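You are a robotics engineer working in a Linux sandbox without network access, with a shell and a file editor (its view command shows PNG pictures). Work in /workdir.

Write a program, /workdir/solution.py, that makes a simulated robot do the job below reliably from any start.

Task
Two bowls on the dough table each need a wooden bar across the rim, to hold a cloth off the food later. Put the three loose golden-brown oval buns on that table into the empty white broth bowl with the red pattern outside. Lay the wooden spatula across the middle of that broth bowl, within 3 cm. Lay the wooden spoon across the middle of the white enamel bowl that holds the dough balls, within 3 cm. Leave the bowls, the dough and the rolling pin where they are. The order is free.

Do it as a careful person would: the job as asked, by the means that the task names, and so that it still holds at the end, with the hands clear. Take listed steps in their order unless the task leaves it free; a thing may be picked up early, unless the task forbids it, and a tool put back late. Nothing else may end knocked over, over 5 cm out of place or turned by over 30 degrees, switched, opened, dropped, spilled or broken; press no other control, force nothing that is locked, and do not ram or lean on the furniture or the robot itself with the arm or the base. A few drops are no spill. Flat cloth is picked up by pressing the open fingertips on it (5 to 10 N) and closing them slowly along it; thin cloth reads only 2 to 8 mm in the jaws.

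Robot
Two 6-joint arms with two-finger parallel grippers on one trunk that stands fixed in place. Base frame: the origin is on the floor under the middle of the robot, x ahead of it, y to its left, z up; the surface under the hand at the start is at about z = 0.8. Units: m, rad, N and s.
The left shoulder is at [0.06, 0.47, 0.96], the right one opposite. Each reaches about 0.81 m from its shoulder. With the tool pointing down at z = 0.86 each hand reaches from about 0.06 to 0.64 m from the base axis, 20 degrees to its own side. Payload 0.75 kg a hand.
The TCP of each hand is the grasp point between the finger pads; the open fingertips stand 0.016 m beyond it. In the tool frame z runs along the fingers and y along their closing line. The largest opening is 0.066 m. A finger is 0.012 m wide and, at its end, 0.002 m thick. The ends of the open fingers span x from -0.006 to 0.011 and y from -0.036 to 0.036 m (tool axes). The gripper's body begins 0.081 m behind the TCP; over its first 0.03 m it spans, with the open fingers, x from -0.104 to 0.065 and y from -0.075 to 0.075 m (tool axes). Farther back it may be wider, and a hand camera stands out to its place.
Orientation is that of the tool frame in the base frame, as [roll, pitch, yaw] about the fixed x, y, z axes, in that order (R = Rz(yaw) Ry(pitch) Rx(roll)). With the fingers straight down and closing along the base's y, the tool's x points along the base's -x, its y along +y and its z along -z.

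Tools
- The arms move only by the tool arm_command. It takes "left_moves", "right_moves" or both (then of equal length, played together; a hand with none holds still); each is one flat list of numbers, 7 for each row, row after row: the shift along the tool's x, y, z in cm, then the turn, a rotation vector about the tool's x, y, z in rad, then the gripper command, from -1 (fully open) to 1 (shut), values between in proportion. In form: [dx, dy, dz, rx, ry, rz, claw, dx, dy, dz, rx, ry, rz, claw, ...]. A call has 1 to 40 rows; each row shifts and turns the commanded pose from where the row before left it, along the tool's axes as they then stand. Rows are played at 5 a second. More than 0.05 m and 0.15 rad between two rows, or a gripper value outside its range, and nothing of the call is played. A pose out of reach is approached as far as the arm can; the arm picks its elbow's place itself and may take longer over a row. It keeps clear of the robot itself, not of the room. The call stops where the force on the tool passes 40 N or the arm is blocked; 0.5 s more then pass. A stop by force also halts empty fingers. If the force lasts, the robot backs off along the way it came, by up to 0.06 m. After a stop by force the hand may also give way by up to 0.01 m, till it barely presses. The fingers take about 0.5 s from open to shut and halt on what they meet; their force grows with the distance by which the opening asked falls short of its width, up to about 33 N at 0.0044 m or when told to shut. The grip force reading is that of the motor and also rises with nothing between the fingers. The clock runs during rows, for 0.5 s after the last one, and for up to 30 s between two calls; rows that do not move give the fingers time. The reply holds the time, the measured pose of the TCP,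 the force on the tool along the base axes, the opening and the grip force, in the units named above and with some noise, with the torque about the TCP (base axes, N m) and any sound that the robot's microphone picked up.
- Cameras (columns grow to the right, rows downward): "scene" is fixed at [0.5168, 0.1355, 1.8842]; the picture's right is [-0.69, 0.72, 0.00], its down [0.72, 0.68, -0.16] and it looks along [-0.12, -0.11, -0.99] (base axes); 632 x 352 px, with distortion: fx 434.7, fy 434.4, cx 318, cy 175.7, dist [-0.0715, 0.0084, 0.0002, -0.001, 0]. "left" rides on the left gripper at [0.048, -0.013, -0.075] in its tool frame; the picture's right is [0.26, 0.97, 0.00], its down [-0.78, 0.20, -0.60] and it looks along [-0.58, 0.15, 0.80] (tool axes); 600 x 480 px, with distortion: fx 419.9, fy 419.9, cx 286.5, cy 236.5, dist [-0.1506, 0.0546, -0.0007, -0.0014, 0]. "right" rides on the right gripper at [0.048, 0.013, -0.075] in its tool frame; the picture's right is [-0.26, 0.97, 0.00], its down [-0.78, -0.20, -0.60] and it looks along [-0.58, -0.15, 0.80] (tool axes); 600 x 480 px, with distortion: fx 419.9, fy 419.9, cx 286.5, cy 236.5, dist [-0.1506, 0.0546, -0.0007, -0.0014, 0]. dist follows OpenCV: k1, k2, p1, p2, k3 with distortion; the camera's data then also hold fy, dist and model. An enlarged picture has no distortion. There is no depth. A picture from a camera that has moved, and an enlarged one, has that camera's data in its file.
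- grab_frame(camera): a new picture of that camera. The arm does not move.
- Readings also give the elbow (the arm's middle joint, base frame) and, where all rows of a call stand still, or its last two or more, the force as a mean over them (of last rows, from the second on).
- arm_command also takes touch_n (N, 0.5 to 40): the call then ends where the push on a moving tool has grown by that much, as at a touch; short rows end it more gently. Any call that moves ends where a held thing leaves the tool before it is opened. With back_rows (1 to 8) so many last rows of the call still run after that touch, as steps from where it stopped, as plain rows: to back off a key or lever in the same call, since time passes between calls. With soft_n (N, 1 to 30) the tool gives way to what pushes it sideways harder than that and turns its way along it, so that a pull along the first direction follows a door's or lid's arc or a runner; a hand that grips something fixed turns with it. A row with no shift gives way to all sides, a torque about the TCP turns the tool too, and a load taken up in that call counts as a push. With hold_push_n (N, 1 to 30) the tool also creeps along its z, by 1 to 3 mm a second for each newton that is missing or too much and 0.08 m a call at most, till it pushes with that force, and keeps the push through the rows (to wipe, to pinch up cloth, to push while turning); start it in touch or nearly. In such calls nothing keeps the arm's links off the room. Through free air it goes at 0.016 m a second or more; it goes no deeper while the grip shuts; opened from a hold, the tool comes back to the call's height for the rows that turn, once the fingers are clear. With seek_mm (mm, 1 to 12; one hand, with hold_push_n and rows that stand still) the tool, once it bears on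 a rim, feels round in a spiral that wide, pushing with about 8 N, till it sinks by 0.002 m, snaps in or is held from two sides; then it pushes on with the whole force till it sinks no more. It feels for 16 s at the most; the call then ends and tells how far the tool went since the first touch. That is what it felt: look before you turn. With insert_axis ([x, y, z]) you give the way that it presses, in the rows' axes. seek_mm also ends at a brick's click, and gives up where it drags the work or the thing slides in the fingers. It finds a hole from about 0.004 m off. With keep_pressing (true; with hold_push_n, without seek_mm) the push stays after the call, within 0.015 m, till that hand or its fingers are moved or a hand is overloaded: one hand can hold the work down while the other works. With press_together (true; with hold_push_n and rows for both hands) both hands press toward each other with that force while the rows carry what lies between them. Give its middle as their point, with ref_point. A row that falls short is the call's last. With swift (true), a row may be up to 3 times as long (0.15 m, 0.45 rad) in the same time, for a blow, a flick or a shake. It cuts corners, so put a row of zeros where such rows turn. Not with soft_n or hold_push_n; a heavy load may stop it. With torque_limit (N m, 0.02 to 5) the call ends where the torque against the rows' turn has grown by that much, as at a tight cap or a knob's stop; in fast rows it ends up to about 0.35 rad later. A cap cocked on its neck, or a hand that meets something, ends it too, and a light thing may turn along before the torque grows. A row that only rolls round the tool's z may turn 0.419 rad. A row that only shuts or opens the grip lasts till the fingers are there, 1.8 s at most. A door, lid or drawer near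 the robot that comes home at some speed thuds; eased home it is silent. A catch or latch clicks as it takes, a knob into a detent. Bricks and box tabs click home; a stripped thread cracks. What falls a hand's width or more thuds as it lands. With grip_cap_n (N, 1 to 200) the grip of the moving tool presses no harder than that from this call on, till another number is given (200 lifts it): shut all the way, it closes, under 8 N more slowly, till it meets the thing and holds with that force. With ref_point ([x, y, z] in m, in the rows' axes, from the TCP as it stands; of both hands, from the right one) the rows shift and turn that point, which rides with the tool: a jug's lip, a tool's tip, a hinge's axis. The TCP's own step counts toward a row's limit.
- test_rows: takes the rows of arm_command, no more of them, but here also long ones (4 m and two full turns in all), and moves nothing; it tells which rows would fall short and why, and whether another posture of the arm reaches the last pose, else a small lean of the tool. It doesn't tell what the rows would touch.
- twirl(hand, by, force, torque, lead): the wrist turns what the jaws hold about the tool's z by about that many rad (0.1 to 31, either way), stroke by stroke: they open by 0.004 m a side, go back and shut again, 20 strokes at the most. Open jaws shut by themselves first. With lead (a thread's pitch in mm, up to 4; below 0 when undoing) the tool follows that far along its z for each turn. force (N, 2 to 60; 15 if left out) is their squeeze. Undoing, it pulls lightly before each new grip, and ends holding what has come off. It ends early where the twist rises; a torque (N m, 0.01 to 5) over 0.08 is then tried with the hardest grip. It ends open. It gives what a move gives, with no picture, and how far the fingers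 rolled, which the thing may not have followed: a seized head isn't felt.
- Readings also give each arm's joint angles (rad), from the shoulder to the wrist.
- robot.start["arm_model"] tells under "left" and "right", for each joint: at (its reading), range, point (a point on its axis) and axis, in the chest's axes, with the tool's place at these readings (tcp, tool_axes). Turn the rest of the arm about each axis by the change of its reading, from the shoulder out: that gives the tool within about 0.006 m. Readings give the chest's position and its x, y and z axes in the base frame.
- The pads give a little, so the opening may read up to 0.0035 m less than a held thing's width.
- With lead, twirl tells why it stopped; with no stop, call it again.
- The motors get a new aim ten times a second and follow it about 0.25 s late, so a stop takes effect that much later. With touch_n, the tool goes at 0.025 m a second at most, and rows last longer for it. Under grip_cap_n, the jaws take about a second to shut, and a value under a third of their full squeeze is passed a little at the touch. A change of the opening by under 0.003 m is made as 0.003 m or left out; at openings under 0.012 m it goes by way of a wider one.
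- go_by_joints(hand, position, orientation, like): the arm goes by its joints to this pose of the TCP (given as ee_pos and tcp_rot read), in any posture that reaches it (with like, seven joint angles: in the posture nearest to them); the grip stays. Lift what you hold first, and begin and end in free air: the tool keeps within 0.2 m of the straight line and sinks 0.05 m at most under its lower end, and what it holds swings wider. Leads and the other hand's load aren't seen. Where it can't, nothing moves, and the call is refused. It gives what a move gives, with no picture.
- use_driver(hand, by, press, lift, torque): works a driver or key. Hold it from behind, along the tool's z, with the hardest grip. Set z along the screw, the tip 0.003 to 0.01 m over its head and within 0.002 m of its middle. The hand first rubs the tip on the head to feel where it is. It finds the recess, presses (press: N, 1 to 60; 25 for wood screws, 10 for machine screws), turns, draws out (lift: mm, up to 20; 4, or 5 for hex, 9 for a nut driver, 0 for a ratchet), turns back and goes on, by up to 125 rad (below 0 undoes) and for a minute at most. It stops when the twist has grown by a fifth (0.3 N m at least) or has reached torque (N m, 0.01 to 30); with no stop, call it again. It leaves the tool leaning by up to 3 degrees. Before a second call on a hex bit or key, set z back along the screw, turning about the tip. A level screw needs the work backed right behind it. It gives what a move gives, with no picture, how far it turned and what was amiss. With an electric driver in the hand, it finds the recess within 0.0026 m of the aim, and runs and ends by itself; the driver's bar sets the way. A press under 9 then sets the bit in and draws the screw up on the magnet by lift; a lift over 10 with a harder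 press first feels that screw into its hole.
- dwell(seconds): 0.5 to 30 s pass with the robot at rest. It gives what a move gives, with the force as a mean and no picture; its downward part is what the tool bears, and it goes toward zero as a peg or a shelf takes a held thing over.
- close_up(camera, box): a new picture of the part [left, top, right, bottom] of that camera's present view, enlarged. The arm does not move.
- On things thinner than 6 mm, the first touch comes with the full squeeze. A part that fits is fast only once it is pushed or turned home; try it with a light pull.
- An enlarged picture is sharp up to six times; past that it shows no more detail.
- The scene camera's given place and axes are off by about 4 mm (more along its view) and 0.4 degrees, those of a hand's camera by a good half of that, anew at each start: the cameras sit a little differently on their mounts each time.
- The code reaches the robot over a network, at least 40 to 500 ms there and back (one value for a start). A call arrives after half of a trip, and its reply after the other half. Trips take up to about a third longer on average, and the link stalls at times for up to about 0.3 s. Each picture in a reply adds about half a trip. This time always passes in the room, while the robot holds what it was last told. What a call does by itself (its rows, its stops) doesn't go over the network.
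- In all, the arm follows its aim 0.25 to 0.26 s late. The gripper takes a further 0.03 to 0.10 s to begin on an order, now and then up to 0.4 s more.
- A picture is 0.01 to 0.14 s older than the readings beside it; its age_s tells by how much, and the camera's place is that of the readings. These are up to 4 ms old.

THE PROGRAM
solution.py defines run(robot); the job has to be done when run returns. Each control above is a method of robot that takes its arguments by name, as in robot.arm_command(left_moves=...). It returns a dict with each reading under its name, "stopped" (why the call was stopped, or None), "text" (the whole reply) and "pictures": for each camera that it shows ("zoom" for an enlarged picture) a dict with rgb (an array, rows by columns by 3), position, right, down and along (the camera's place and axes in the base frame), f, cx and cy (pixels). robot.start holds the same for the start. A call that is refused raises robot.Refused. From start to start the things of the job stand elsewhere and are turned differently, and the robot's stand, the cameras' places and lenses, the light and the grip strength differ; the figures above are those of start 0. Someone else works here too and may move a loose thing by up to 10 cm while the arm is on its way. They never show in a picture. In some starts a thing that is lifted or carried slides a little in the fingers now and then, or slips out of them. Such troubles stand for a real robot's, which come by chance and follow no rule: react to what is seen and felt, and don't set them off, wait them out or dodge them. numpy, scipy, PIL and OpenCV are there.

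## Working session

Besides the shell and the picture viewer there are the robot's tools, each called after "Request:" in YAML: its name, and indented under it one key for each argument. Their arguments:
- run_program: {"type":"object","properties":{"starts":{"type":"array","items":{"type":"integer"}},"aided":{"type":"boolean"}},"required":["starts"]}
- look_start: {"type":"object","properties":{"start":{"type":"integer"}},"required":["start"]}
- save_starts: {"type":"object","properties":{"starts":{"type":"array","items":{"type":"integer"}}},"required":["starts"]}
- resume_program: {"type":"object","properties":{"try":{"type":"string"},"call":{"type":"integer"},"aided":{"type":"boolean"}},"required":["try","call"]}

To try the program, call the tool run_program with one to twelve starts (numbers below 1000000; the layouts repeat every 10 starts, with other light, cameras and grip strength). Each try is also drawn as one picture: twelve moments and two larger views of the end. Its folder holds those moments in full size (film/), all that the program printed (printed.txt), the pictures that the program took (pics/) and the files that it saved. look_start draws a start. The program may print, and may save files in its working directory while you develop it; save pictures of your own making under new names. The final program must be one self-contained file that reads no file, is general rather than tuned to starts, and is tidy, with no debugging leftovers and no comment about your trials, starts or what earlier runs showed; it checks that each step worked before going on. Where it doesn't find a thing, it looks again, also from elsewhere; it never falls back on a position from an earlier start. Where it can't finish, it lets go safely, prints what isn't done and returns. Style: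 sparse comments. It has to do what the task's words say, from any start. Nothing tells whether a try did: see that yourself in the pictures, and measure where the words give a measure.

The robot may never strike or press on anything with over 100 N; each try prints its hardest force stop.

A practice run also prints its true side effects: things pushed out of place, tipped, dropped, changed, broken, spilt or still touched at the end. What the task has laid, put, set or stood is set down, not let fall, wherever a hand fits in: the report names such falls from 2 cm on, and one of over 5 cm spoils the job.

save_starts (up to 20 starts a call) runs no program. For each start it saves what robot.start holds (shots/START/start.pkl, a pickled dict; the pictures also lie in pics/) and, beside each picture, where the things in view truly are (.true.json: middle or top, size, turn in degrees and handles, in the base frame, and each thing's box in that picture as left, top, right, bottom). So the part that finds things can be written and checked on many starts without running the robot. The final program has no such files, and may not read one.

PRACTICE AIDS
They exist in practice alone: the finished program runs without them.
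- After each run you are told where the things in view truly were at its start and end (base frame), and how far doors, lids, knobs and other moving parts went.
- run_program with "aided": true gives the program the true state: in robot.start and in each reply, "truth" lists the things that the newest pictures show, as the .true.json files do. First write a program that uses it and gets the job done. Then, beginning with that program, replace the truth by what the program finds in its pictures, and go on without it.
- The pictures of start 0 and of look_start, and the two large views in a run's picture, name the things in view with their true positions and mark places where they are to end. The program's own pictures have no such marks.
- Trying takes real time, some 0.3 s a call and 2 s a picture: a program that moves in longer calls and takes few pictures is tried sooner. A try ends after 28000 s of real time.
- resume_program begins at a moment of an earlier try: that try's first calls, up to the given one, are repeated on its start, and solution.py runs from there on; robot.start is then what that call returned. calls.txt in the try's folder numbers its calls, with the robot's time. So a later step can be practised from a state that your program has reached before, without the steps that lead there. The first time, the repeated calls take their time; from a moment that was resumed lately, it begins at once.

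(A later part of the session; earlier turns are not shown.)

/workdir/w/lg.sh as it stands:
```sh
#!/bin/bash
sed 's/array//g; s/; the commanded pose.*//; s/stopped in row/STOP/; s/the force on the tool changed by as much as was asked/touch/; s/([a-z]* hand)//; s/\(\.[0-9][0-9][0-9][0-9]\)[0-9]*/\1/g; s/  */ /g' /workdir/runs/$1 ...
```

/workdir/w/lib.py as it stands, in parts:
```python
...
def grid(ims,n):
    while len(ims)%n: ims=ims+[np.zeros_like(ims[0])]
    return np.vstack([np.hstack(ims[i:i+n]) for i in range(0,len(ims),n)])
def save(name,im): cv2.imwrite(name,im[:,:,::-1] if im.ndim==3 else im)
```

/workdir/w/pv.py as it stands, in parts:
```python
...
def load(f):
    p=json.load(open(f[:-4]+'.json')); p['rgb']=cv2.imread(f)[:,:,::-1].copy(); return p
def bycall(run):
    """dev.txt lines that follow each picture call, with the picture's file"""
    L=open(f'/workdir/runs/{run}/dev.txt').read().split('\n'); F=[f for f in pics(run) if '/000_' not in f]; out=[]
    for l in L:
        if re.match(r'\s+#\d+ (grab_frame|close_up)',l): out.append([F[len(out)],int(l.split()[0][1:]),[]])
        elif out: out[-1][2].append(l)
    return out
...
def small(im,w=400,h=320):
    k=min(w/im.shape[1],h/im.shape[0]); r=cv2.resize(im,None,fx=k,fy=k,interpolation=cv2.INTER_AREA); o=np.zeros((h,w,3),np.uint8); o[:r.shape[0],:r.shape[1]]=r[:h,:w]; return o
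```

View /workdir/start0/pics/000_scene.png

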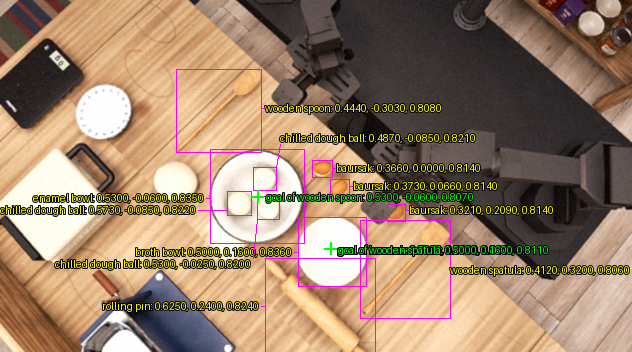

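```bash
cd /workdir/w; ls ../runs/005_start1 ../runs/005_start1/film; ./lg.sh 005_start1 200 | head -150
```

```text
../runs/005_start1:
calls.txt
dev.txt
film
film.png
pics
printed.txt
solution.py

../runs/005_start1/film:
00_0s.png
01_11s.png
02_33s.png
03_46s.png
04_66s.png
05_87s.png
06_105s.png
07_123s.png
08_147s.png
09_163s.png
10_198s.png
11_213s.png
 #1 t=2.9 l n=11 d=208 [0.1307 0.2972 1.0603] F [5.6, -10.2, 5.3] w 0.0661 0.0 
 #2 t=5.6 r n=11 d=270 [ 0.1311 -0.2962 1.0618] F [6.4, 10.1, 5.5] w 0.0661 0.0 
 TRUTH baursak [0.349, 0.148, 0.814] 155.0 tilt 0 [0.8, 0.829]
 TRUTH broth bowl [0.519, 0.222, 0.836] 170.0 tilt 0 [0.8, 0.873]
 TRUTH baursak [0.422, -0.046, 0.814] -31.0 tilt 0 [0.8, 0.829]
 TRUTH baursak [0.381, 0.065, 0.814] -121.0 tilt 0 [0.8, 0.829]
 TRUTH wooden spoon [0.442, -0.259, 0.808] -180.0 tilt 0 [0.8, 0.816]
 TRUTH enamel bowl [0.58, -0.06, 0.835] 90.0 tilt 0 [0.8, 0.871]
 TRUTH wooden spatula [0.438, 0.415, 0.806] -180.0 tilt 0 [0.8, 0.811]
bowls {'broth bowl': ([0.5177, 0.2182, 0.873 ]), 'enamel bowl': ([ 0.5765, -0.063 , 0.87 ])} buns [([0.3399, 0.1465, 0.818 , 0. , 0. , 1.7168]), ([0.3734, 0.0645, 0.818 , 0. , 0. , 1.1466]), ([ 0.4181
bun plan (0.018, ([-75., 0.]))
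 #4 t=8.6 l n=9 d=274 [0.3361 0.1487 0.9632] F [-11.6, 12.8, -4.7] w 0.0661 0.0 
 #5 t=10.1 l n=5 d=59 [0.344 0.1435 0.9111] F [1.1, -1.9, 5.9] w 0.0661 0.0 
 #6 t=11.1 l n=2 d=8 [0.3408 0.1475 0.9029] F [3.6, -3.7, 5.4] w 0.0661 0.0 
sight bun [0.3474 0.1468 0.8059] 0.9056 142.4755 guess [0.3399 0.1465 0.8145]
 #8 t=13.0 l n=6 d=52 [0.3467 0.1458 0.8523] F [1.3, -2.5, 6.2] w 0.0661 0.1 
sight bun [0.3485 0.1491 0.8124] 0.9701 147.6739 guess [0.3474 0.1468 0.8059]
 #10 t=15.8 l n=12 d=52 [0.348 0.1475 0.8151] F [-3.0, 1.7, -0.1] w 0.0658 0.0 {'touch_n': 4} STOP 11 : touch
TOUCH dz [-1.0155 0.3397 -5.2554]
 #11 t=17.0 l n=3 d=5 [0.3466 0.149 0.8154] F [-2.1, 1.6, -3.5] w 0.0661 0.0 
 #12 t=18.1 l n=3 d=6 [0.349 0.148 0.8182] F [1.4, -2.0, -3.7] w 0.0661 0.0 
 #13 t=19.1 l n=2 d=2 [0.3492 0.1477 0.8184] F [3.5, -2.9, -4.4] w 0.0661 0.0 
 #15 t=22.8 l n=7 d=0 [0.3495 0.1472 0.8193] F [3.0, -3.0, -0.2] w 0.0423 5.0 {'grip_cap_n': 4.5} 
 #16 t=25.1 l n=9 d=130 [0.3479 0.1476 0.9421] F [-0.9, 0.5, -9.5] w 0.0423 5.0 
 #17 t=27.9 l n=11 d=168 [0.4993 0.2255 0.9716] F [-21.1, 10.2, -5.9] w 0.0423 5.1 
 #18 t=29.0 l n=3 d=19 [0.5019 0.2271 0.9563] F [0.5, -0.4, 4.8] w 0.0423 4.6 
 TRUTH baursak [0.5, 0.228, 0.951] -158.0 tilt 1 [0.936, 0.966]
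sight rim [ 0.5242 0.2179 0.8743 0.0136 -0.0479 0. ] 0.2096 0.5083 scene [0.5177 0.2182 0.873 ]
spot [ 0.0175 -0.0096 0. ] 0.8281 0.0
 #20 t=31.2 l n=7 d=72 [0.5407 0.21 0.8942] F [-25.5, 12.8, -3.3] w 0.0423 5.1 
 #21 t=32.2 l n=2 d=6 [0.5417 0.2093 0.9006] F [-24.9, 13.1, -4.0] w 0.042 5.3 
 #22 t=33.5 l n=10 d=57 [0.5408 0.2099 0.8968] F [-17.3, 10.1, -5.8] w 0.042 5.1 {'touch_n': 4} STOP 3 : touch
 TRUTH baursak [0.539, 0.21, 0.892] -158.0 tilt 1 [0.877, 0.906]
 #24 t=35.3 l n=3 d=0 [0.541 0.2097 0.8967] F [9.7, -5.5, 2.0] w 0.054 0.0 {'grip_cap_n': 200} 
 #25 t=36.5 l n=3 d=37 [0.5418 0.2085 0.9298] F [-15.5, 7.7, -7.5] w 0.054 0.1 
 #26 t=37.5 l n=2 d=54 [0.5277 0.2159 0.9713] F [23.8, -12.1, 1.0] w 0.054 0.0 
 #27 t=40.8 l n=14 d=413 [0.1242 0.2993 1.0653] F [4.1, -9.5, 6.0] w 0.0661 0.0 
 TRUTH baursak [0.51, 0.236, 0.822] -100.0 tilt 0 [0.808, 0.837]
bowls {'broth bowl': ([0.5176, 0.2183, 0.873 ]), 'enamel bowl': ([ 0.5765, -0.0629, 0.87 ])} buns [([0.3731, 0.0644, 0.818 , 0. , 0. , 1.156 ]), ([ 0.4181, -0.0503, 0.818 , 0. , 0. , 2.4158])] served 
bun plan (0.018, ([-112.5, 0. ]))
 #29 t=44.5 l n=13 d=342 [0.3687 0.0668 0.9664] F [-14.6, 19.3, -5.1] w 0.0661 0.0 
 #30 t=46.0 l n=5 d=62 [0.3768 0.0617 0.9091] F [1.9, -4.2, 6.4] w 0.0661 0.0 
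 #31 t=47.0 l n=2 d=6 [0.3737 0.0664 0.8996] F [4.9, -7.2, 5.0] w 0.0661 0.1 
sight bun [0.3783 0.0664 0.8137] 0.9962 56.6365 guess [0.3731 0.0644 0.8145]
 #33 t=48.6 l n=5 d=41 [0.3776 0.0636 0.8633] F [2.1, -4.9, 6.0] w 0.0661 0.0 
 #34 t=49.6 l n=2 d=5 [0.3784 0.0664 0.8574] F [2.7, -4.8, 5.6] w 0.0661 0.1 
sight bun [0.3792 0.0674 0.8121] 0.9672 57.2951 guess [0.3783 0.0664 0.8137]
 #36 t=52.5 l n=13 d=57 [0.3795 0.0663 0.8154] F [-0.7, 1.0, 1.9] w 0.0661 0.1 {'touch_n': 4} STOP 12 : touch
TOUCH dz [ 1.0783 0.78 -4.6999]
 #37 t=53.7 l n=3 d=5 [0.3793 0.0665 0.8154] F [4.3, -4.4, -1.9] w 0.0661 0.1 
 #38 t=54.9 l n=3 d=5 [0.3759 0.0671 0.8181] F [-1.3, 3.8, -3.2] w 0.0661 0.1 
 #39 t=55.8 l n=2 d=4 [0.3777 0.065 0.8198] F [0.2, -0.3, -3.1] w 0.0661 0.0 
 #41 t=59.7 l n=7 d=0 [0.3789 0.0644 0.8206] F [-0.4, 1.6, 0.0] w 0.0378 3.9 {'grip_cap_n': 4.5} 
 #42 t=62.0 l n=9 d=130 [0.3766 0.0662 0.9396] F [-0.6, 0.8, -9.2] w 0.0378 4.6 
 #43 t=66.4 l n=19 d=186 [0.5005 0.2268 0.9611] F [-5.8, 2.4, -5.2] w 0.0378 4.8 
 #44 t=67.4 l n=2 d=8 [0.5016 0.229 0.9617] F [-11.4, 7.6, -3.8] w 0.0378 3.9 
 #45 t=68.3 l n=2 d=9 [0.5015 0.2267 0.9599] F [3.2, -1.5, 6.4] w 0.0378 4.2 
 #46 t=69.3 l n=2 d=7 [0.501 0.2273 0.9527] F [0.0, 0.8, 5.0] w 0.0378 4.6 
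 TRUTH baursak [0.499, 0.228, 0.946] -37.0 tilt 1 [0.931, 0.961]
sight rim [ 0.5294 0.2191 0.8655 -0.0031 0.0751 0. ] 0.3461 0.5833 scene [0.5176 0.2183 0.873 ]
spot [ 0.0175 -0.0096 0. ] 0.8281 0.0
 #48 t=71.7 l n=8 d=79 [0.5418 0.2091 0.8851] F [-24.8, 13.3, -2.6] w 0.0378 3.9 
 #49 t=72.7 l n=2 d=7 [0.5478 0.2096 0.8902] F [-26.0, 13.0, -3.2] w 0.0378 4.4 
 #50 t=73.9 l n=10 d=56 [0.5475 0.2098 0.8901] F [-20.4, 9.7, -4.1] w 0.0378 3.9 {'touch_n': 4} STOP 3 : touch
 TRUTH baursak [0.545, 0.211, 0.883] -38.0 tilt 1 [0.869, 0.898]
 #52 t=76.0 l n=3 d=0 [0.5474 0.2096 0.8902] F [-4.8, 1.7, -1.8] w 0.0498 0.0 {'grip_cap_n': 200} 
 #53 t=77.2 l n=3 d=34 [0.5465 0.2108 0.9166] F [-14.1, 7.4, -7.1] w 0.0498 0.1 
 #54 t=78.3 l n=3 d=66 [0.5289 0.2202 0.969 ] F [3.2, -2.8, -6.7] w 0.0498 0.1 
 #55 t=81.7 l n=14 d=414 [0.1287 0.2978 1.0649] F [5.0, -10.4, 5.5] w 0.0658 0.1 
 TRUTH baursak [0.501, 0.235, 0.822] -122.0 tilt 0 [0.808, 0.837]
 TRUTH baursak [0.534, 0.206, 0.824] -49.0 tilt 36 [0.796, 0.853]
bowls {'broth bowl': ([0.5176, 0.2182, 0.873 ]), 'enamel bowl': ([ 0.5765, -0.0629, 0.87 ])} buns [([ 0.4181, -0.0503, 0.818 , 0. , 0. , 2.4005])] served [([0.4898, 0.2264, 0.835 ]), ([0.528 , 0.2025,
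bun plan (0.018, ([-37.5, 15. ]))
 #57 t=85.9 l n=15 d=440 [ 0.3949 -0.0344 0.9622] F [-17.8, 28.8, -8.0] w 0.0658 0.0 
 #58 t=87.5 l n=5 d=61 [ 0.4 -0.039 0.9069] F [3.2, -5.9, 6.3] w 0.0658 0.1 
 #59 t=88.4 l n=2 d=6 [ 0.4006 -0.0357 0.8948] F [5.8, -10.9, 5.6] w 0.0658 0.1 
 #60 t=89.4 l n=2 d=7 [ 0.3997 -0.0339 0.8911] F [6.9, -12.1, -0.1] w 0.0658 0.1 
 #61 t=90.4 l n=2 d=11 [ 0.399 -0.0332 0.8914] F [-2.1, 4.4, -7.1] w 0.0658 0.1 
sight bun [ 0.4219 -0.0477 0.8082] 0.9178 147.3062 guess [ 0.4181 -0.0503 0.8145]
 #63 t=92.0 l n=5 d=43 [ 0.4127 -0.0435 0.8743] F [-10.3, 15.8, 0.5] w 0.0658 0.1 
 #64 t=93.2 l n=3 d=23 [ 0.4142 -0.0429 0.8547] F [-3.3, 4.6, 2.8] w 0.0658 0.1 
 #65 t=94.2 l n=2 d=4 [ 0.4124 -0.0401 0.8501] F [-8.4, 11.6, 1.7] w 0.0658 0.0 
sight bun [ 0.4218 -0.0463 0.8101] 0.9188 145.4340 guess [ 0.4219 -0.0477 0.8082]
 #67 t=95.5 l n=12 d=53 [ 0.4109 -0.0381 0.8425] F [-10.8, 16.8, -3.8] w 0.0658 0.1 {'touch_n': 4} STOP 4 : touch
TOUCH dz [-10.7764 8.1168 24.1996]
 #68 t=97.1 l n=5 d=14 [ 0.4213 -0.0479 0.8595] F [-16.2, 24.8, -0.4] w 0.0658 0.1 
 #69 t=98.5 l n=4 d=12 [ 0.4222 -0.0476 0.8509] F [-4.6, 5.8, 3.1] w 0.0658 0.1 
 #70 t=99.4 l n=2 d=4 [ 0.4219 -0.0462 0.845 ] F [-6.6, 8.7, 1.9] w 0.0658 0.0 
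 #71 t=100.4 l n=2 d=3 [ 0.4221 -0.0458 0.8421] F [9.4, -14.5, 3.5] w 0.0658 0.0 
 #73 t=104.7 l n=7 d=0 [ 0.4215 -0.0444 0.8351] F [-3.3, 4.3, 0.2] w 0.0333 5.7 {'grip_cap_n': 4.5} 
 #74 t=107.0 l n=9 d=129 [ 0.418 -0.0398 0.9681] F [-6.0, 9.2, 0.0] w 0.0333 6.3 left hand out of reach, approached as far as the arm can: row 9 (row 9: the arm is stretched; short by 0.007 m and 0.0 
 #75 t=109.1 l n=17 d=280 [0.4373 0.0256 0.9429] F [-13.1, 16.6, -6.4] w 0.0129 0.1 STOP 5 : the held thing left the tool
again: the arm was stopped: STOP 5 : the held thing left the tool
 #76 t=111.5 l n=3 d=0 [0.4371 0.0259 0.9431] F [-4.4, 4.5, -1.6] w 0.0655 0.1 {'grip_cap_n': 200} 
 #77 t=112.5 l n=2 d=42 [0.4258 0.039 0.9666] F [20.5, -24.5, 3.4] w 0.0655 0.0 
 #78 t=115.8 l n=14 d=403 [0.129 0.3007 1.069 ] F [5.2, -8.7, 5.8] w 0.0655 0.1 
 TRUTH baursak [0.202, 0.037, 0.06] -28.0 tilt 0 [0.046, 0.075]
bowls {'broth bowl': ([0.5176, 0.2182, 0.873 ]), 'enamel bowl': ([ 0.5765, -0.0629, 0.87 ])} buns [] served [([0.4896, 0.2254, 0.835 ]), ([0.5269, 0.2039, 0.835 ])]
bowls {'broth bowl': ([0.5176, 0.2182, 0.873 ]), 'enamel bowl': ([ 0.5765, -0.063 , 0.87 ])} buns [] served [([0.4897, 0.2254, 0.835 ]), ([0.5283, 0.2026, 0.835 ])]
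spatula {'spatula': (([0.4257, 0.418 , 0.7674, 0. , 0. , 3.1372]), 0.8896), 'spoon': (([0.4356, 0.4024, 0.8576, 0. , 0. , 3.1392]), 0.6989)}
plan [0. 0.]
 #82 t=121.1 l n=11 d=303 [0.3945 0.4113 0.9627] F [-14.0, 2.4, -3.4] w 0.0445 0.0 
 #83 t=123.0 l n=6 d=77 [0.4066 0.4118 0.8916] F [1.9, -1.0, 7.2] w 0.0445 0.1 
 #84 t=124.0 l n=2 d=8 [0.4035 0.4125 0.8855] F [2.4, -0.1, 5.4] w 0.0445 0.1 
sight handle [0.4016 0.4124 0.806 0. 0. 3.1372] 0.7105 guess [0.4016 0.4114 0.806 ]
 #86 t=125.7 l n=5 d=30 [0.402 0.4135 0.8559] F [2.3, 0.0, 6.6] w 0.0445 0.2 
sight handle [0.4016 0.4134 0.806 0. 0. 3.1197] 0.7880 guess [0.4016 0.4124 0.806 ]
 #89 t=127.4 l n=4 d=21 [0.4051 0.4127 0.8351] F [2.7, -0.7, 6.3] w 0.0445 0.1 
 #90 t=129.4 l n=10 d=38 [0.4047 0.4125 0.8164] F [4.8, -0.2, 3.7] w 0.0445 0.1 {'touch_n': 4} STOP 7 : touch
TOUCH dz [ 0.0817 -0.9134 -0.6 ]
 #92 t=131.7 l n=7 d=0 [0.4046 0.4122 0.8164] F [2.2, -1.8, 0.3] w 0.0098 24.8 {'grip_cap_n': 200} 
 #93 t=133.8 l n=8 d=110 [0.4 0.4134 0.9153] F [0.2, 1.7, -10.5] w 0.0095 25.4 
 TRUTH wooden spatula [0.433, 0.414, 0.904] -180.0 tilt 6 [0.893, 0.915]
 #95 t=137.1 l n=13 d=217 [0.4956 0.2177 0.9389] F [-19.0, 12.1, -3.6] w 0.0095 25.2 
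 #96 t=138.1 l n=2 d=15 [0.4938 0.2154 0.9273] F [-8.6, 6.0, 1.2] w 0.0095 24.7 
 TRUTH wooden spatula [0.527, 0.216, 0.917] -179.0 tilt 7 [0.906, 0.929]
sight rim [0.5214 0.2197 0.8659 0.0298 0.0022 0. ] 0.3969 0.4916 scene [0.5176 0.2182 0.873 ]
held [0.5058 0.2067 0.914 0. 0. 3.1106] 0.1591 0.9112 bowl [0.5176 0.2182 0.873 ]
 #99 t=139.9 l n=4 d=18 [0.4938 0.2155 0.9116] F [3.9, -1.7, 5.6] w 0.0095 25.2 
 #100 t=142.3 l n=13 d=47 [0.4905 0.2179 0.8875] F [-15.9, 8.8, -4.0] w 0.0095 25.0 {'touch_n': 3} STOP 9 : touch
TOUCH dz [-2.0692 0.9252 -1.9 ]
 TRUTH wooden spatula [0.524, 0.218, 0.878] -179.0 tilt 9 [0.866, 0.89]
 #102 t=144.2 l n=3 d=0 [0.4904 0.2179 0.8875] F [4.2, -2.1, 1.1] w 0.0395 0.0 {'grip_cap_n': 200} 
 #103 t=146.4 l n=8 d=70 [0.4892 0.2177 0.9395] F [-1.5, 0.1, -9.7] w 0.0395 0.0 
 #104 t=147.3 l n=2 d=45 [0.4754 0.2256 0.9869] F [21.0, -12.9, 3.8] w 0.0395 0.1 
 #105 t=150.3 l n=12 d=349 [0.1269 0.3008 1.0627] F [5.1, -10.0, 6.5] w 0.0655 0.1 
 TRUTH wooden spatula [0.524, 0.218, 0.877] -179.0 tilt 8 [0.865, 0.89]
bowls {'broth bowl': ([0.5188, 0.2181, 0.873 ]), 'enamel bowl': ([ 0.5765, -0.0629, 0.87 ])} buns [] served [([0.5002, 0.2334, 0.835 ]), ([0.5328, 0.195 , 0.835 ])]
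spatula {'spatula': (([ 0.4408, -0.265 , 0.8044, 0. , 0. , 3.1377]), 0.6839), 'spoon': (([ 0.4383, -0.2609, 0.8143, 0. , 0. , 3.1503]), 0.9152)}
spatula {'spatula': (([0.6606, 0.2682, 0.7623, 0. , 0. , 1.6088]), 0.5594), 'spoon': (([0.6582, 0.2696, 0.7789, 0. , 0. , 1.5926]), 0.5988)}
spatula {'spatula': (([0.471 , 0.4612, 0.8065, 0. , 0. , 3.1467]), 0.5327), 'spoon': (([0.4683, 0.462 , 0.7989, 0. , 0. , 3.1657]), 0.4855)}
bowls {'broth bowl': ([0.5187, 0.2183, 0.873 ]), 'enamel bowl': ([ 0.5765, -0.0629, 0.87 ])} buns [] served [([0.5003, 0.2335, 0.835 ]), ([0.5327, 0.1953, 0.835 ])]
spoon {'spatula': (([ 0.4404, -0.2694, 0.7956, 0. , 0. , 3.1492]), 0.6812), 'spoon': (([ 0.4387, -0.2599, 0.8166, 0. , 0. , 3.1499]), 0.9188)}
plan [22.5 10. ]
 #112 t=158.4 r n=12 d=262 [ 0.3734 -0.2664 0.9594] F [-11.0, -7.8, -1.1] w 0.0451 0.1 
 #113 t=160.2 r n=6 d=80 [ 0.386 -0.2605 0.8844] F [0.6, 1.8, 7.6] w 0.0451 0.0 
 #114 t=161.1 r n=2 d=9 [ 0.3809 -0.2663 0.8775] F [1.9, 0.4, 3.4] w 0.0451 0.0 
sight handle [ 0.4097 -0.2619 0.806 0. 0. 3.1848] 0.6545 guess [ 0.4097 -0.2649 0.806 ]
 #116 t=162.6 r n=4 d=27 [ 0.3863 -0.2627 0.852 ] F [-5.5, -1.9, 5.1] w 0.0451 0.0 
 #117 t=163.6 r n=2 d=4 [ 0.389 -0.2641 0.8504] F [-11.1, -8.4, 0.8] w 0.0451 0.0 
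 #118 t=164.5 r n=2 d=3 [ 0.391 -0.2627 0.8518] F [-7.4, -4.8, 4.1] w 0.0451 0.1 
sight handle [ 0.4096 -0.2549 0.806 0. 0. 3.1848] 0.7795 guess [ 0.4097 -0.2619 0.806 ]
 #121 t=166.1 r n=4 d=25 [ 0.408 -0.2546 0.8362] F [-11.3, -8.2, 2.0] w 0.0451 0.0 
 #122 t=167.6 r n=11 d=39 [ 0.4091 -0.2548 0.8288] F [0.2, -0.5, -3.9] w 0.0451 0.1 {'touch_n': 4} STOP 4 : touch
TOUCH dz [ 0.9295 0.156 11.4893]
 #124 t=169.8 r n=7 d=0 [ 0.4095 -0.2542 0.8319] F [2.1, 1.0, -1.2] w 0.0 18.9 {'grip_cap_n': 200} 
again: the fingers missed the spoon
 #125 t=171.4 r n=3 d=0 [ 0.4102 -0.2525 0.8338] F [1.8, 0.7, -0.3] w 0.0661 0.1 {'grip_cap_n': 200} 
 #126 t=172.9 r n=5 d=148 [ 0.392 -0.265 0.9665] F [0.4, 0.6, -9.8] w 0.0661 0.1 
 #127 t=175.9 r n=12 d=272 [ 0.1308 -0.3017 1.0615] F [1.8, 1.2, -9.7] w 0.0661 0.2 
```

View /workdir/runs/005_start2/film.png

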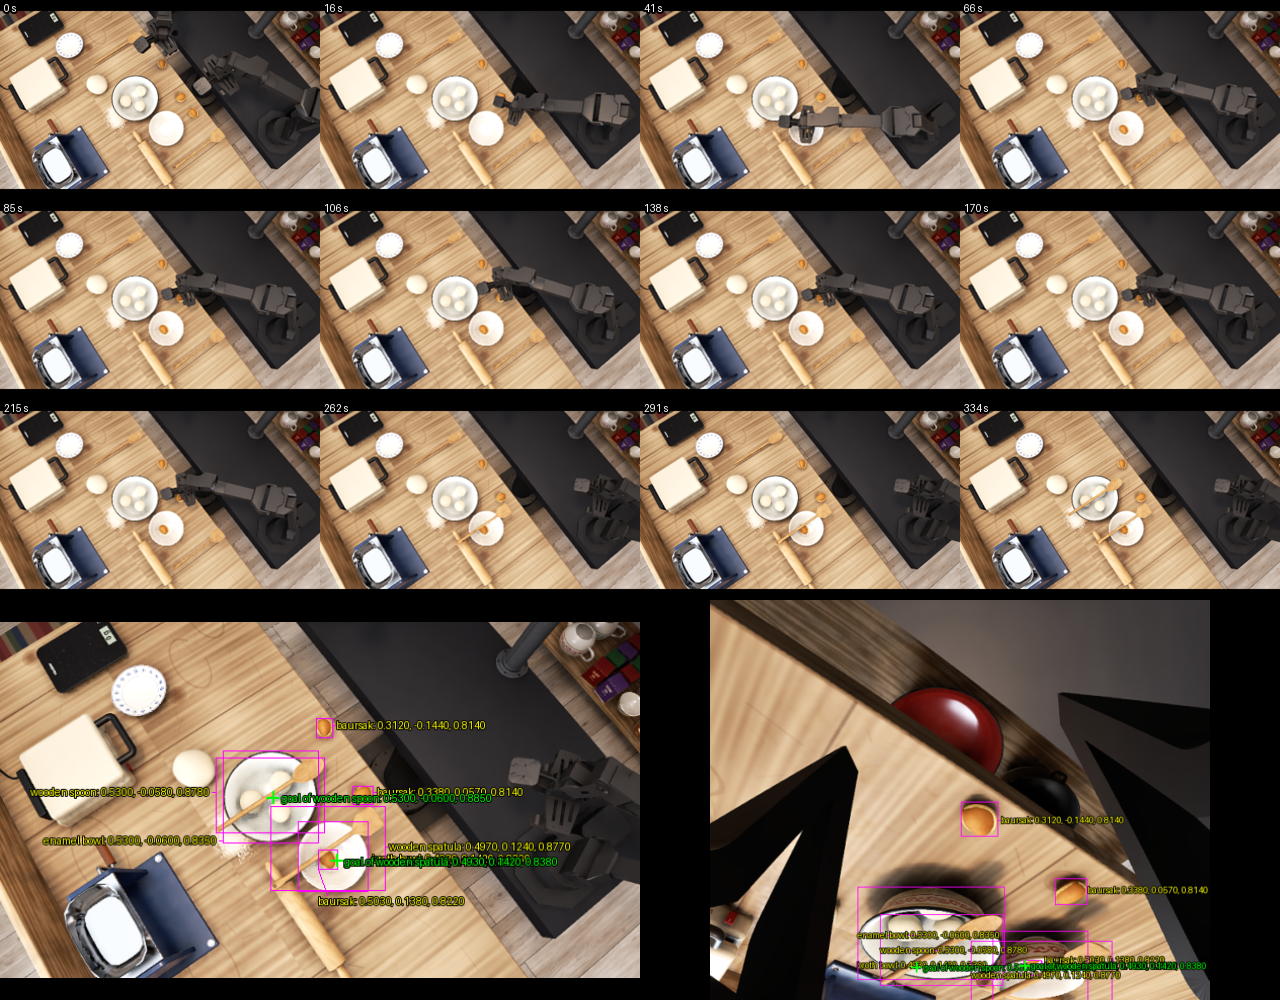

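```bash
cd /workdir/w; python3 -c "
import pickle,json,numpy as np
np.set_printoptions(precision=3,suppress=True,linewidth=200)
s=pickle.load(open('../shots/0/start.pkl','rb'))
print(s.keys()); print(json.dumps(s['arm_model']['left']))
import glob
for k in range(10):
    T=json.load(open(glob.glob(f'../shots/{k}/pics/*scene.true.json')[0]))
    T=T if isinstance(T,list) else T.get('things',T)
    print(k,[(t['name'][:9],t['centre'][:2],t.get('yaw')) for t in T if t['name'] in('baursak','broth bowl','enamel bowl','wooden spoon','wooden spatula','rolling pin')])
print(T)
"
```

```text
dict_keys(['stopped', 'text', 't', 'left_ee_pos', 'left_tcp_rot', 'left_contact_force', 'left_ft_torque', 'left_grip_width', 'left_grip_force', 'left_joint angles', 'left_elbow', 'right_ee_pos', 'right_tcp_rot', 'right_contact_force', 'right_ft_torque', 'right_grip_width', 'right_grip_force', 'right_joint angles', 'right_elbow', 'chest position', 'chest axes', 'pictures', 'arm_model'])
{"at": [0.8786, 0.14573, 0.0, 1.38841, 0.0, 1.61914, 0.87703], "range": [[-3.05433, 3.05433], [-1.81514, 1.22173], [0.0, 0.0], [0.03491, 3.10669], [-3.05433, 3.05433], [-1.8326, 2.19911], [-3.05433, 3.05433]], "point": [[0.06, 0.47, -0.048], [0.06, 0.47, 0.0], [0.06, 0.47, 0.0], [0.1254, 0.3911, 0.2882], [0.2529, 0.2372, 0.2955], [0.3167, 0.1603, 0.2992], [0.3159, 0.1612, 0.1944]], "axis": [[0.0, 0.0, -1.0], [0.7699, 0.6382, 0.0], [0.0, 0.0, 0.0], [0.7699, 0.6382, 0.0], [-0.6378, 0.7694, -0.0366], [0.7699, 0.6382, 0.0001], [0.0074, -0.009, 0.9999]], "slides": [false, false, false, false, false, false, false], "tcp": [0.3153, 0.1621, 0.0994], "tool_axes": [[-1.0, 0.0009, 0.0066], [0.001, 1.0, 0.009], [-0.0066, 0.009, -0.9999]]}
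0 [('baursak', [0.321, 0.209], -10.0), ('broth bow', [0.5, 0.16], 90.0), ('baursak', [0.366, 0.0], -35.0), ('baursak', [0.373, 0.066], 1.0), ('wooden sp', [0.444, -0.303], -180.0), ('enamel bo', [0.53, -0.06], 90.0), ('wooden sp', [0.412, 0.32], -180.0), ('rolling p', [0.625, 0.24], -90.0)]
1 [('baursak', [0.349, 0.148], 155.0), ('broth bow', [0.519, 0.222], 170.0), ('baursak', [0.422, -0.046], -31.0), ('baursak', [0.381, 0.065], -121.0), ('wooden sp', [0.442, -0.259], -180.0), ('enamel bo', [0.58, -0.06], 90.0), ('wooden sp', [0.438, 0.415], -180.0), ('rolling p', [0.675, 0.24], -90.0)]
2 [('baursak', [0.335, 0.154], 95.0), ('broth bow', [0.493, 0.142], 179.0), ('baursak', [0.312, -0.144], 69.0), ('baursak', [0.338, 0.057], 4.0), ('wooden sp', [0.45, -0.353], 180.0), ('enamel bo', [0.53, -0.06], 90.0), ('wooden sp', [0.422, 0.313], -180.0)]
3 [('baursak', [0.389, 0.261], 155.0), ('broth bow', [0.54, 0.21], 7.0), ('baursak', [0.355, 0.03], 6.0), ('baursak', [0.403, 0.139], 35.0), ('wooden sp', [0.45, -0.283], 180.0), ('enamel bo', [0.58, -0.01], 90.0), ('wooden sp', [0.486, 0.455], -180.0)]
4 [('baursak', [0.405, 0.182], -14.0), ('broth bow', [0.55, 0.11], 90.0), ('baursak', [0.34, 0.049], 90.0), ('baursak', [0.357, 0.115], -172.0), ('wooden sp', [0.587, -0.39], -180.0), ('enamel bo', [0.58, -0.11], 90.0), ('wooden sp', [0.47, 0.311], -180.0), ('rolling p', [0.675, 0.19], -90.0)]
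5 [('baursak', [0.328, 0.182], -44.0), ('broth bow', [0.499, 0.172], -175.0), ('baursak', [0.325, -0.095], -96.0), ('baursak', [0.351, 0.102], -27.0), ('wooden sp', [0.438, -0.248], 180.0), ('enamel bo', [0.53, -0.06], 90.0), ('wooden sp', [0.44, 0.332], -180.0), ('rolling p', [0.625, 0.24], -90.0)]
6 [('baursak', [0.323, 0.166], -169.0), ('broth bow', [0.5, 0.11], 90.0), ('baursak', [0.311, -0.054], 3.0), ('baursak', [0.347, 0.04], -88.0), ('wooden sp', [0.412, -0.298], 180.0), ('enamel bo', [0.53, -0.11], 90.0), ('wooden sp', [0.42, 0.316], -180.0), ('rolling p', [0.625, 0.19], -90.0)]
7 [('baursak', [0.369, 0.216], -79.0), ('broth bow', [0.542, 0.209], 180.0), ('baursak', [0.417, -0.049], -139.0), ('baursak', [0.392, 0.141], 166.0), ('wooden sp', [0.445, -0.211], 180.0), ('enamel bo', [0.58, -0.01], 90.0), ('wooden sp', [0.435, 0.413], -180.0)]
8 [('baursak', [0.35, 0.146], 5.0), ('broth bow', [0.55, 0.21], 90.0), ('baursak', [0.43, -0.014], -85.0), ('baursak', [0.427, 0.255], 84.0), ('wooden sp', [0.48, -0.307], 180.0), ('enamel bo', [0.58, -0.01], 90.0), ('wooden sp', [0.444, 0.331], -180.0), ('rolling p', [0.675, 0.29], -90.0)]
9 [('baursak', [0.411, 0.176], 42.0), ('broth bow', [0.55, 0.16], 90.0), ('baursak', [0.416, -0.1], -54.0), ('baursak', [0.403, 0.086], 151.0), ('wooden sp', [0.475, -0.229], 180.0), ('enamel bo', [0.58, -0.06], 90.0), ('wooden sp', [0.46, 0.407], -180.0)]
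[{'name': 'baursak', 'centre': [0.411, 0.176, 0.814], 'size': [0.049, 0.039, 0.029], 'yaw': 42.0, 'tilt': 0, 'foot_top_z': [0.8, 0.829], 'box': [328, 143, 343, 157]}, {'name': 'broth bowl', 'centre': [0.55, 0.16, 0.836], 'size': [0.16, 0.152, 0.073], 'yaw': 90.0, 'tilt': 0, 'foot_top_z': [0.8, 0.873], 'box': [352, 142, 407, 196]}, {'name': 'baursak', 'centre': [0.416, -0.1, 0.814], 'size': [0.049, 0.039, 0.029], 'yaw': -54.0, 'tilt': 0, 'foot_top_z': [0.8, 0.829], 'box': [297, 226, 312, 244]}, {'name': 'baursak', 'centre': [0.403, 0.086, 0.814], 'size': [0.049, 0.039, 0.029], 'yaw': 151.0, 'tilt': 0, 'foot_top_z': [0.8, 0.829], 'box': [315, 169, 330, 184]}, {'name': 'wooden spoon', 'centre': [0.475, -0.229, 0.808], 'size': [0.299, 0.048, 0.016], 'yaw': 180.0, 'tilt': 0, 'foot_top_z': [0.8, 0.816], 'handles': [[0.534, -0.229, 0.806]], 'box': [260, 260, 355, 302]}, {'name': 'enamel bowl', 'centre': [0.58, -0.06, 0.835], 'size': [0.22, 0.22, 0.071], 'yaw': 90.0, 'tilt': 0, 'foot_top_z': [0.8, 0.871], 'box': [323, 204, 401, 283]}, {'name': 'wooden spatula', 'centre': [0.46, 0.407, 0.806], 'size': [0.297, 0.057, 0.011], 'yaw': -180.0, 'tilt': 0, 'foot_top_z': [0.8, 0.811], 'handles': [[0.521, 0.407, 0.806]], 'box': [330, 66, 420, 109]}, {'name': 'chilled dough ball', 'centre': [0.537, -0.085, 0.821], 'size': [0.06, 0.058, 0.034], 'yaw': 90.0, 'tilt': 0, 'foot_top_z': [0.804, 0.838], 'box': [335, 235, 354, 255]}, {'name': 'chilled dough ball', 'centre': [0.58, -0.025, 0.82], 'size': [0.056, 0.055, 0.032], 'yaw': 90.0, 'tilt': 0, 'foot_top_z': [0.804, 0.836], 'box': [355, 223, 374, 241]}, {'name': 'chilled dough ball', 'centre': [0.623, -0.085, 0.822], 'size': [0.064, 0.061, 0.036], 'yaw': 90.0, 'tilt': 1, 'foot_top_z': [0.803, 0.841], 'box': [361, 245, 381, 266]}]
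```

```bash
cd /workdir/w; cat ../runs/006_start3/solution.py | tail -50; cat ../runs/006_start3/printed.txt | cut -c1-150 | head -90
```

```text
                    hand.grip(OPEN)

    def next_bun(self):
        if not self.buns:
            return True
        hand = self.hands[0]
        bun = min(self.buns, key=lambda pose: apart(pose, hand.shoulder))
        self.pick_bun(hand, bun, self.plan_bun_grasp(hand, bun))
        self.serve_bun(hand)

    def work(self):
        for _ in range(7):
            if self.step(self.next_bun):
                break
        for name in BOWL_OF:
            for _ in range(3):
                if self.step(lambda: self.lay(name) or True):
                    break
            self.survey()
            self.find_utensil(name)



def run(robot):
    np.set_printoptions(precision=1, suppress=True, linewidth=250, legacy='1.25')
    f=open('dev.txt','w')
    job=Job(robot); h=job.hands[0]
    aim=[h.place,h.axes]
    def mv(p,A,speed=0.15,rest=0,tag='',**k):
        shift=p-aim[0]; spin=Rotation.from_matrix(aim[1].T@A).as_rotvec()
        n=int(max(np.linalg.norm(shift)/(0.2*speed),np.linalg.norm(spin)/0.12)+1)
        rows=[]
        for i in range(n):
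            now=aim[1]@Rotation.from_rotvec(spin*i/n).as_matrix(); rows+=[*(now.T@shift*100/n),*(spin/n),-0.3]
        rows+=[0,0,0,0,0,0,-0.3]*rest
        job.state=r=robot.arm_command(left_moves=[float(x) for x in rows],**k)
        aim[:]=[p,A]
        w=np.linalg.norm(p-WRIST*A[:,2]-h.shoulder)
        print(tag,'t',r['t'],'z %.4f'%h.place[2],'w %.3f'%w,'err',(h.place-p)*1000,Rotation.from_matrix(h.axes@A.T).as_rotvec(degrees=True),'F',r['left_contact_force'],(r['stopped'] or '')[:40],file=f,flush=True)
        if r['stopped']: aim[:]=[h.place,h.axes]
    job.hands[1].park()
    for P,yaw,lean in (([0.40,0.0,0.9],-50,10),([0.40,-0.1,0.9],-58,30),([0.40,-0.1,0.9],-58,22),([0.45,0.52,0.9],0,30)):
        A=tool_axes(np.radians(yaw),np.radians(lean)); P=np.array(P)
        mv(P+0.06*UP,A,tag='far')
        mv(P,A,tag='down')
        for i in range(2): mv(P,A,rest=1,tag=' rest')
        mv(P-0.065*UP,A,0.04,tag='slow')
        mv(P-0.065*UP,A,rest=1,tag=' rest')
        for i in range(1,9): mv(P-(0.065+0.004*i)*UP,A,0.04,tag='  step')
        mv(P+0.06*UP,A,tag='up')
```

```bash
cd /workdir/w; cat ../runs/006_start3/dev.txt | sed 's/  */ /g' | cut -c1-120
```

```text
far t 5.9 z 0.9613 w 0.580 err [0.6 3.4 1.3] [0.4 0.3 0.6] F [-17.4, 24.4, -5.8] 
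down t 7.0 z 0.9068 w 0.562 err [ 3.1 -0.9 6.8] [-0.3 -0.3 0.2] F [3.0, -4.2, 6.7] 
 rest t 8.2 z 0.9052 w 0.562 err [ 2.9 -1.3 5.2] [-0.3 -0.3 0.2] F [3.6, -4.5, 6.0] 
 rest t 9.4 z 0.9049 w 0.562 err [ 2.7 -1.1 4.9] [-0.3 -0.3 0.2] F [3.2, -2.5, 5.3] 
slow t 12.0 z 0.8420 w 0.550 err [ 2.6 -0.9 7. ] [-0.5 -0.3 -0. ] F [3.7, -5.4, 5.6] 
 rest t 13.2 z 0.8414 w 0.550 err [ 2.2 -0.6 6.4] [-0.3 -0.2 -0. ] F [3.5, -4.6, 5.0] 
 step t 14.3 z 0.8375 w 0.550 err [ 2.4 -1.1 6.5] [-0.4 -0.2 -0. ] F [3.2, -5.5, 5.7] 
 step t 15.3 z 0.8330 w 0.549 err [ 2.2 -1. 6. ] [-0.3 -0.2 0.1] F [3.1, -2.9, 4.8] 
 step t 16.3 z 0.8292 w 0.549 err [ 2.2 -1.1 6.2] [-0.3 -0.2 0.1] F [4.2, -5.2, 4.4] 
 step t 17.2 z 0.8259 w 0.548 err [ 2.2 -1.4 6.9] [-0.3 -0.2 0.1] F [4.1, -4.5, 5.7] 
 step t 18.4 z 0.8217 w 0.548 err [ 1.8 -1. 6.7] [-0.3 -0.2 0.1] F [0.7, -0.9, 5.8] 
 step t 19.5 z 0.8177 w 0.548 err [ 2. -1. 6.7] [-0.3 -0.2 0.1] F [2.2, -2.4, 5.9] 
 step t 20.5 z 0.8161 w 0.547 err [ 2.2 -1.3 9.1] [-0.4 -0.2 0.1] F [3.6, -3.7, 10.8] 
 step t 21.6 z 0.8160 w 0.547 err [ 2.3 -1.4 13. ] [-0.5 -0.3 -0.1] F [7.4, -8.9, 15.9] 
up t 23.6 z 0.9358 w 0.580 err [ -0.4 1.8 -24.2] [2. 1.5 0.3] F [-2.6, 3.6, -8.9] 
far t 25.1 z 0.9595 w 0.590 err [ 0. 3.7 -0.5] [0.9 0.5 0.1] F [-16.8, 29.1, -6.6] 
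down t 26.3 z 0.9074 w 0.575 err [ 1.7 -0.6 7.4] [-0.1 -0. -0.1] F [3.4, -6.3, 6.2] 
 rest t 27.5 z 0.9066 w 0.575 err [ 1.7 -0.5 6.6] [-0.1 -0. -0.1] F [2.7, -4.7, 5.9] 
 rest t 28.7 z 0.9057 w 0.575 err [ 1.7 -0.3 5.7] [-0. -0. -0.1] F [2.8, -3.9, 5.9] 
slow t 31.3 z 0.8416 w 0.566 err [ 1.8 -0.9 6.6] [-0.1 -0.1 -0.1] F [3.7, -6.8, 5.1] 
 rest t 32.5 z 0.8403 w 0.566 err [ 1.6 -0.7 5.3] [-0. -0. -0.1] F [1.2, -1.6, 4.4] 
 step t 33.5 z 0.8370 w 0.565 err [ 2.1 -1.1 6. ] [-0.2 -0.1 -0.1] F [2.4, -4.7, 5.6] 
 step t 34.7 z 0.8336 w 0.565 err [ 2. -1.4 6.6] [-0.2 -0.1 -0.1] F [3.4, -5.5, 6.2] 
 step t 35.7 z 0.8293 w 0.565 err [ 1.5 -0.8 6.3] [-0.2 -0.1 -0.1] F [3.7, -6.3, 5.6] 
 step t 36.7 z 0.8247 w 0.565 err [ 1.5 -0.7 5.7] [-0.1 -0. -0.1] F [3.5, -6.6, 5.7] 
 step t 37.7 z 0.8212 w 0.564 err [ 1.6 -0.8 6.2] [-0.1 -0. -0.1] F [3.6, -4.4, 6.1] 
 step t 38.7 z 0.8168 w 0.564 err [ 1.5 -1.1 5.8] [-0.2 -0.1 -0.1] F [4.0, -5.5, 6.3] 
 step t 39.7 z 0.8143 w 0.564 err [ 1.6 -1.1 7.3] [-0.2 -0.1 -0.1] F [2.3, -2.7, 8.4] 
 step t 40.6 z 0.8143 w 0.564 err [ 1.9 -1.5 11.3] [-0.3 -0.2 -0.2] F [1.3, -1.2, 10.6] 
up t 42.6 z 0.9310 w 0.590 err [ 0.2 0.9 -29. ] [ 2.4 1.4 -0.1] F [-4.4, 4.9, -8.4] 
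far t 43.8 z 0.9600 w 0.617 err [0.5 0.7 0. ] [-2.9 -1.9 0.1] F [-8.6, 12.6, -1.4] 
down t 45.0 z 0.8804 w 0.602 err [ 1.1 -0.5 -19.6] [-1.3 -1. -0.2] F [18.1, -29.8, 0.6] 
 rest t 46.2 z 0.8796 w 0.602 err [ 1.1 -0.5 -20.4] [-1.3 -1. -0.2] F [16.4, -28.3, 1.7] 
 rest t 47.4 z 0.8797 w 0.602 err [ 1.1 -0.5 -20.3] [-1.3 -1. -0.2] F [17.6, -27.6, 0.6] 
slow t 50.0 z 0.8417 w 0.592 err [ 4.6 -6.3 6.7] [-3.3 -2.1 -0. ] F [4.6, -6.8, 6.3] 
 rest t 51.2 z 0.8409 w 0.592 err [ 4.5 -6.3 5.9] [-3.3 -2.1 -0. ] F [3.1, -5.6, 6.1] 
 step t 52.3 z 0.8339 w 0.592 err [ 4.3 -5.8 2.9] [-2.9 -1.9 -0.1] F [-1.8, 4.0, 5.2] 
 step t 53.2 z 0.8321 w 0.591 err [ 4.8 -6.7 5.1] [-3.1 -2. -0. ] F [0.7, 0.0, 4.6] 
 step t 54.2 z 0.8270 w 0.591 err [ 4.8 -6.7 4. ] [-3.1 -2. -0. ] F [0.1, 0.4, 5.3] 
 step t 55.2 z 0.8236 w 0.591 err [ 5.1 -7. 4.6] [-3.1 -2. -0. ] F [0.9, -0.2, 5.5] 
 step t 56.2 z 0.8199 w 0.590 err [ 5.3 -7.2 4.9] [-3.1 -2. -0. ] F [0.6, 0.1, 4.7] 
 step t 57.1 z 0.8162 w 0.590 err [ 5.5 -7.4 5.2] [-3.1 -2. -0. ] F [0.5, -2.0, 4.4] 
 step t 58.1 z 0.8148 w 0.590 err [ 5.6 -7.5 7.8] [-3.2 -2.1 -0. ] F [-1.2, 2.1, 7.8] 
 step t 59.1 z 0.8148 w 0.590 err [ 5.9 -7.9 11.8] [-3.3 -2.1 -0. ] F [-4.9, 9.7, 10.7] 
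up t 61.1 z 0.9507 w 0.617 err [ 0.3 1.4 -9.3] [-2.2 -1.5 0.2] F [-7.5, 15.3, -3.9] 
far t 66.3 z 0.9272 w 0.341 err [ -3.5 -3.1 -32.8] [-3.8 -1.5 -0.3] F [-13.9, -4.3, -2.2] 
down t 67.5 z 0.8742 w 0.315 err [ 3.2 -3.7 -25.8] [-3.7 -2.1 -0.3] F [2.0, 1.5, 6.1] 
 rest t 68.7 z 0.8721 w 0.315 err [ 3.3 -3.8 -27.9] [-3.8 -2. -0.1] F [1.6, 2.0, 6.9] 
 rest t 69.9 z 0.8718 w 0.315 err [ 3.1 -3.9 -28.2] [-3.9 -2. -0.2] F [1.5, 1.8, 5.7] 
slow t 72.5 z 0.8194 w 0.298 err [ 9.3 -6.3 -15.6] [-3.6 -3.7 0.3] F [-24.3, -1.9, 22.6] 
 rest t 73.6 z 0.8194 w 0.298 err [ 9.4 -6.3 -15.6] [-3.6 -3.8 0.3] F [-22.6, -0.9, 24.5] 
 step t 74.9 z 0.8199 w 0.297 err [ 10.4 -5.9 -11.1] [-3.7 -4.4 0.8] F [-3.3, -0.6, 4.6] stopped in row 1 (left hand): t
 step t 76.1 z 0.8171 w 0.297 err [-5.9 -0.8 -9.9] [-0.8 1.7 0.5] F [-0.6, -2.2, -6.8] 
 step t 77.1 z 0.8183 w 0.296 err [-4.3 -0.8 -4.7] [-0.4 1.3 -0.4] F [-0.2, -0.9, -1.0] 
 step t 78.1 z 0.8201 w 0.296 err [-1.4 -0.1 1.1] [ 0.1 0.3 -0.4] F [-3.4, 1.1, 4.1] 
 step t 79.0 z 0.8191 w 0.296 err [0.1 0.2 4.1] [ 0.1 -0.1 -0.4] F [-4.2, 1.9, 4.9] 
 step t 80.0 z 0.8181 w 0.295 err [ 1.4 -0.2 7.1] [ 0.2 -0.5 -1. ] F [-11.0, 0.8, 11.6] 
 step t 81.0 z 0.8180 w 0.295 err [ 2.4 -0.3 11. ] [ 0.4 -1. -1.3] F [-17.6, 2.9, 17.2] 
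 step t 82.2 z 0.8184 w 0.295 err [ 3.5 -0.5 15.4] [ 0.6 -1.6 -1.6] F [-26.2, 1.1, 22.5] 
up t 84.3 z 0.9483 w 0.341 err [ -3.4 -0.5 -11.7] [-0.1 1.7 -0.4] F [-1.3, 1.2, -10.0] 
```

```bash
cd /workdir/w; cat > t3.py <<'E'
from pv import *
ims=[]
for run in ('005_start0','005_start1','005_start2'):
    for f,n,L in bycall(run):
        t=' '.join(L)
        if 'sight rim' in t: ims.append(small(load(f)['rgb'],300,240))
save('a.png',grid(ims[:12],4))
ims=[]
for run in ('005_start0','005_start1','005_start2'):
    B=bycall(run)
    for i,(f,n,L) in enumerate(B):
        t=' '.join(L)
        if 'held [' in t: ims.append(small(load(f)['rgb'],632,351)); print(run,f,[l[:150] for l in L if 'held [' in l])
save('b.png',grid(ims[:4],2))
E
python3 t3.py
```

```text
005_start0 /workdir/runs/005_start0/pics/119_zoom.png ['held [0.521  0.145  0.914  0.     0.     3.0942] 0.18262632 0.8520710059171598 bowl [0.5028 0.1655 0.873 ]']
005_start1 /workdir/runs/005_start1/pics/118_zoom.png ['held [0.5058 0.2067 0.914  0.     0.     3.1106] 0.15912396 0.9112426035502958 bowl [0.5176 0.2182 0.873 ]']
005_start1 /workdir/runs/005_start1/pics/173_zoom.png ['held [ 0.5748 -0.0685  0.911   0.      0.      3.295 ] 0.685543 0.7267080745341615 bowl [ 0.5765 -0.0629  0.87  ]']
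005_start2 /workdir/runs/005_start2/pics/179_zoom.png ['held [0.5095 0.1116 0.914  0.     0.     3.121 ] 0.19549723 0.6035502958579881 bowl [0.4969 0.1279 0.873 ]']
005_start2 /workdir/runs/005_start2/pics/229_zoom.png ['held [ 0.5327 -0.0872  0.911   0.      0.      3.1148] 0.7237536 0.7515527950310559 bowl [ 0.5306 -0.0732  0.87  ]']
```

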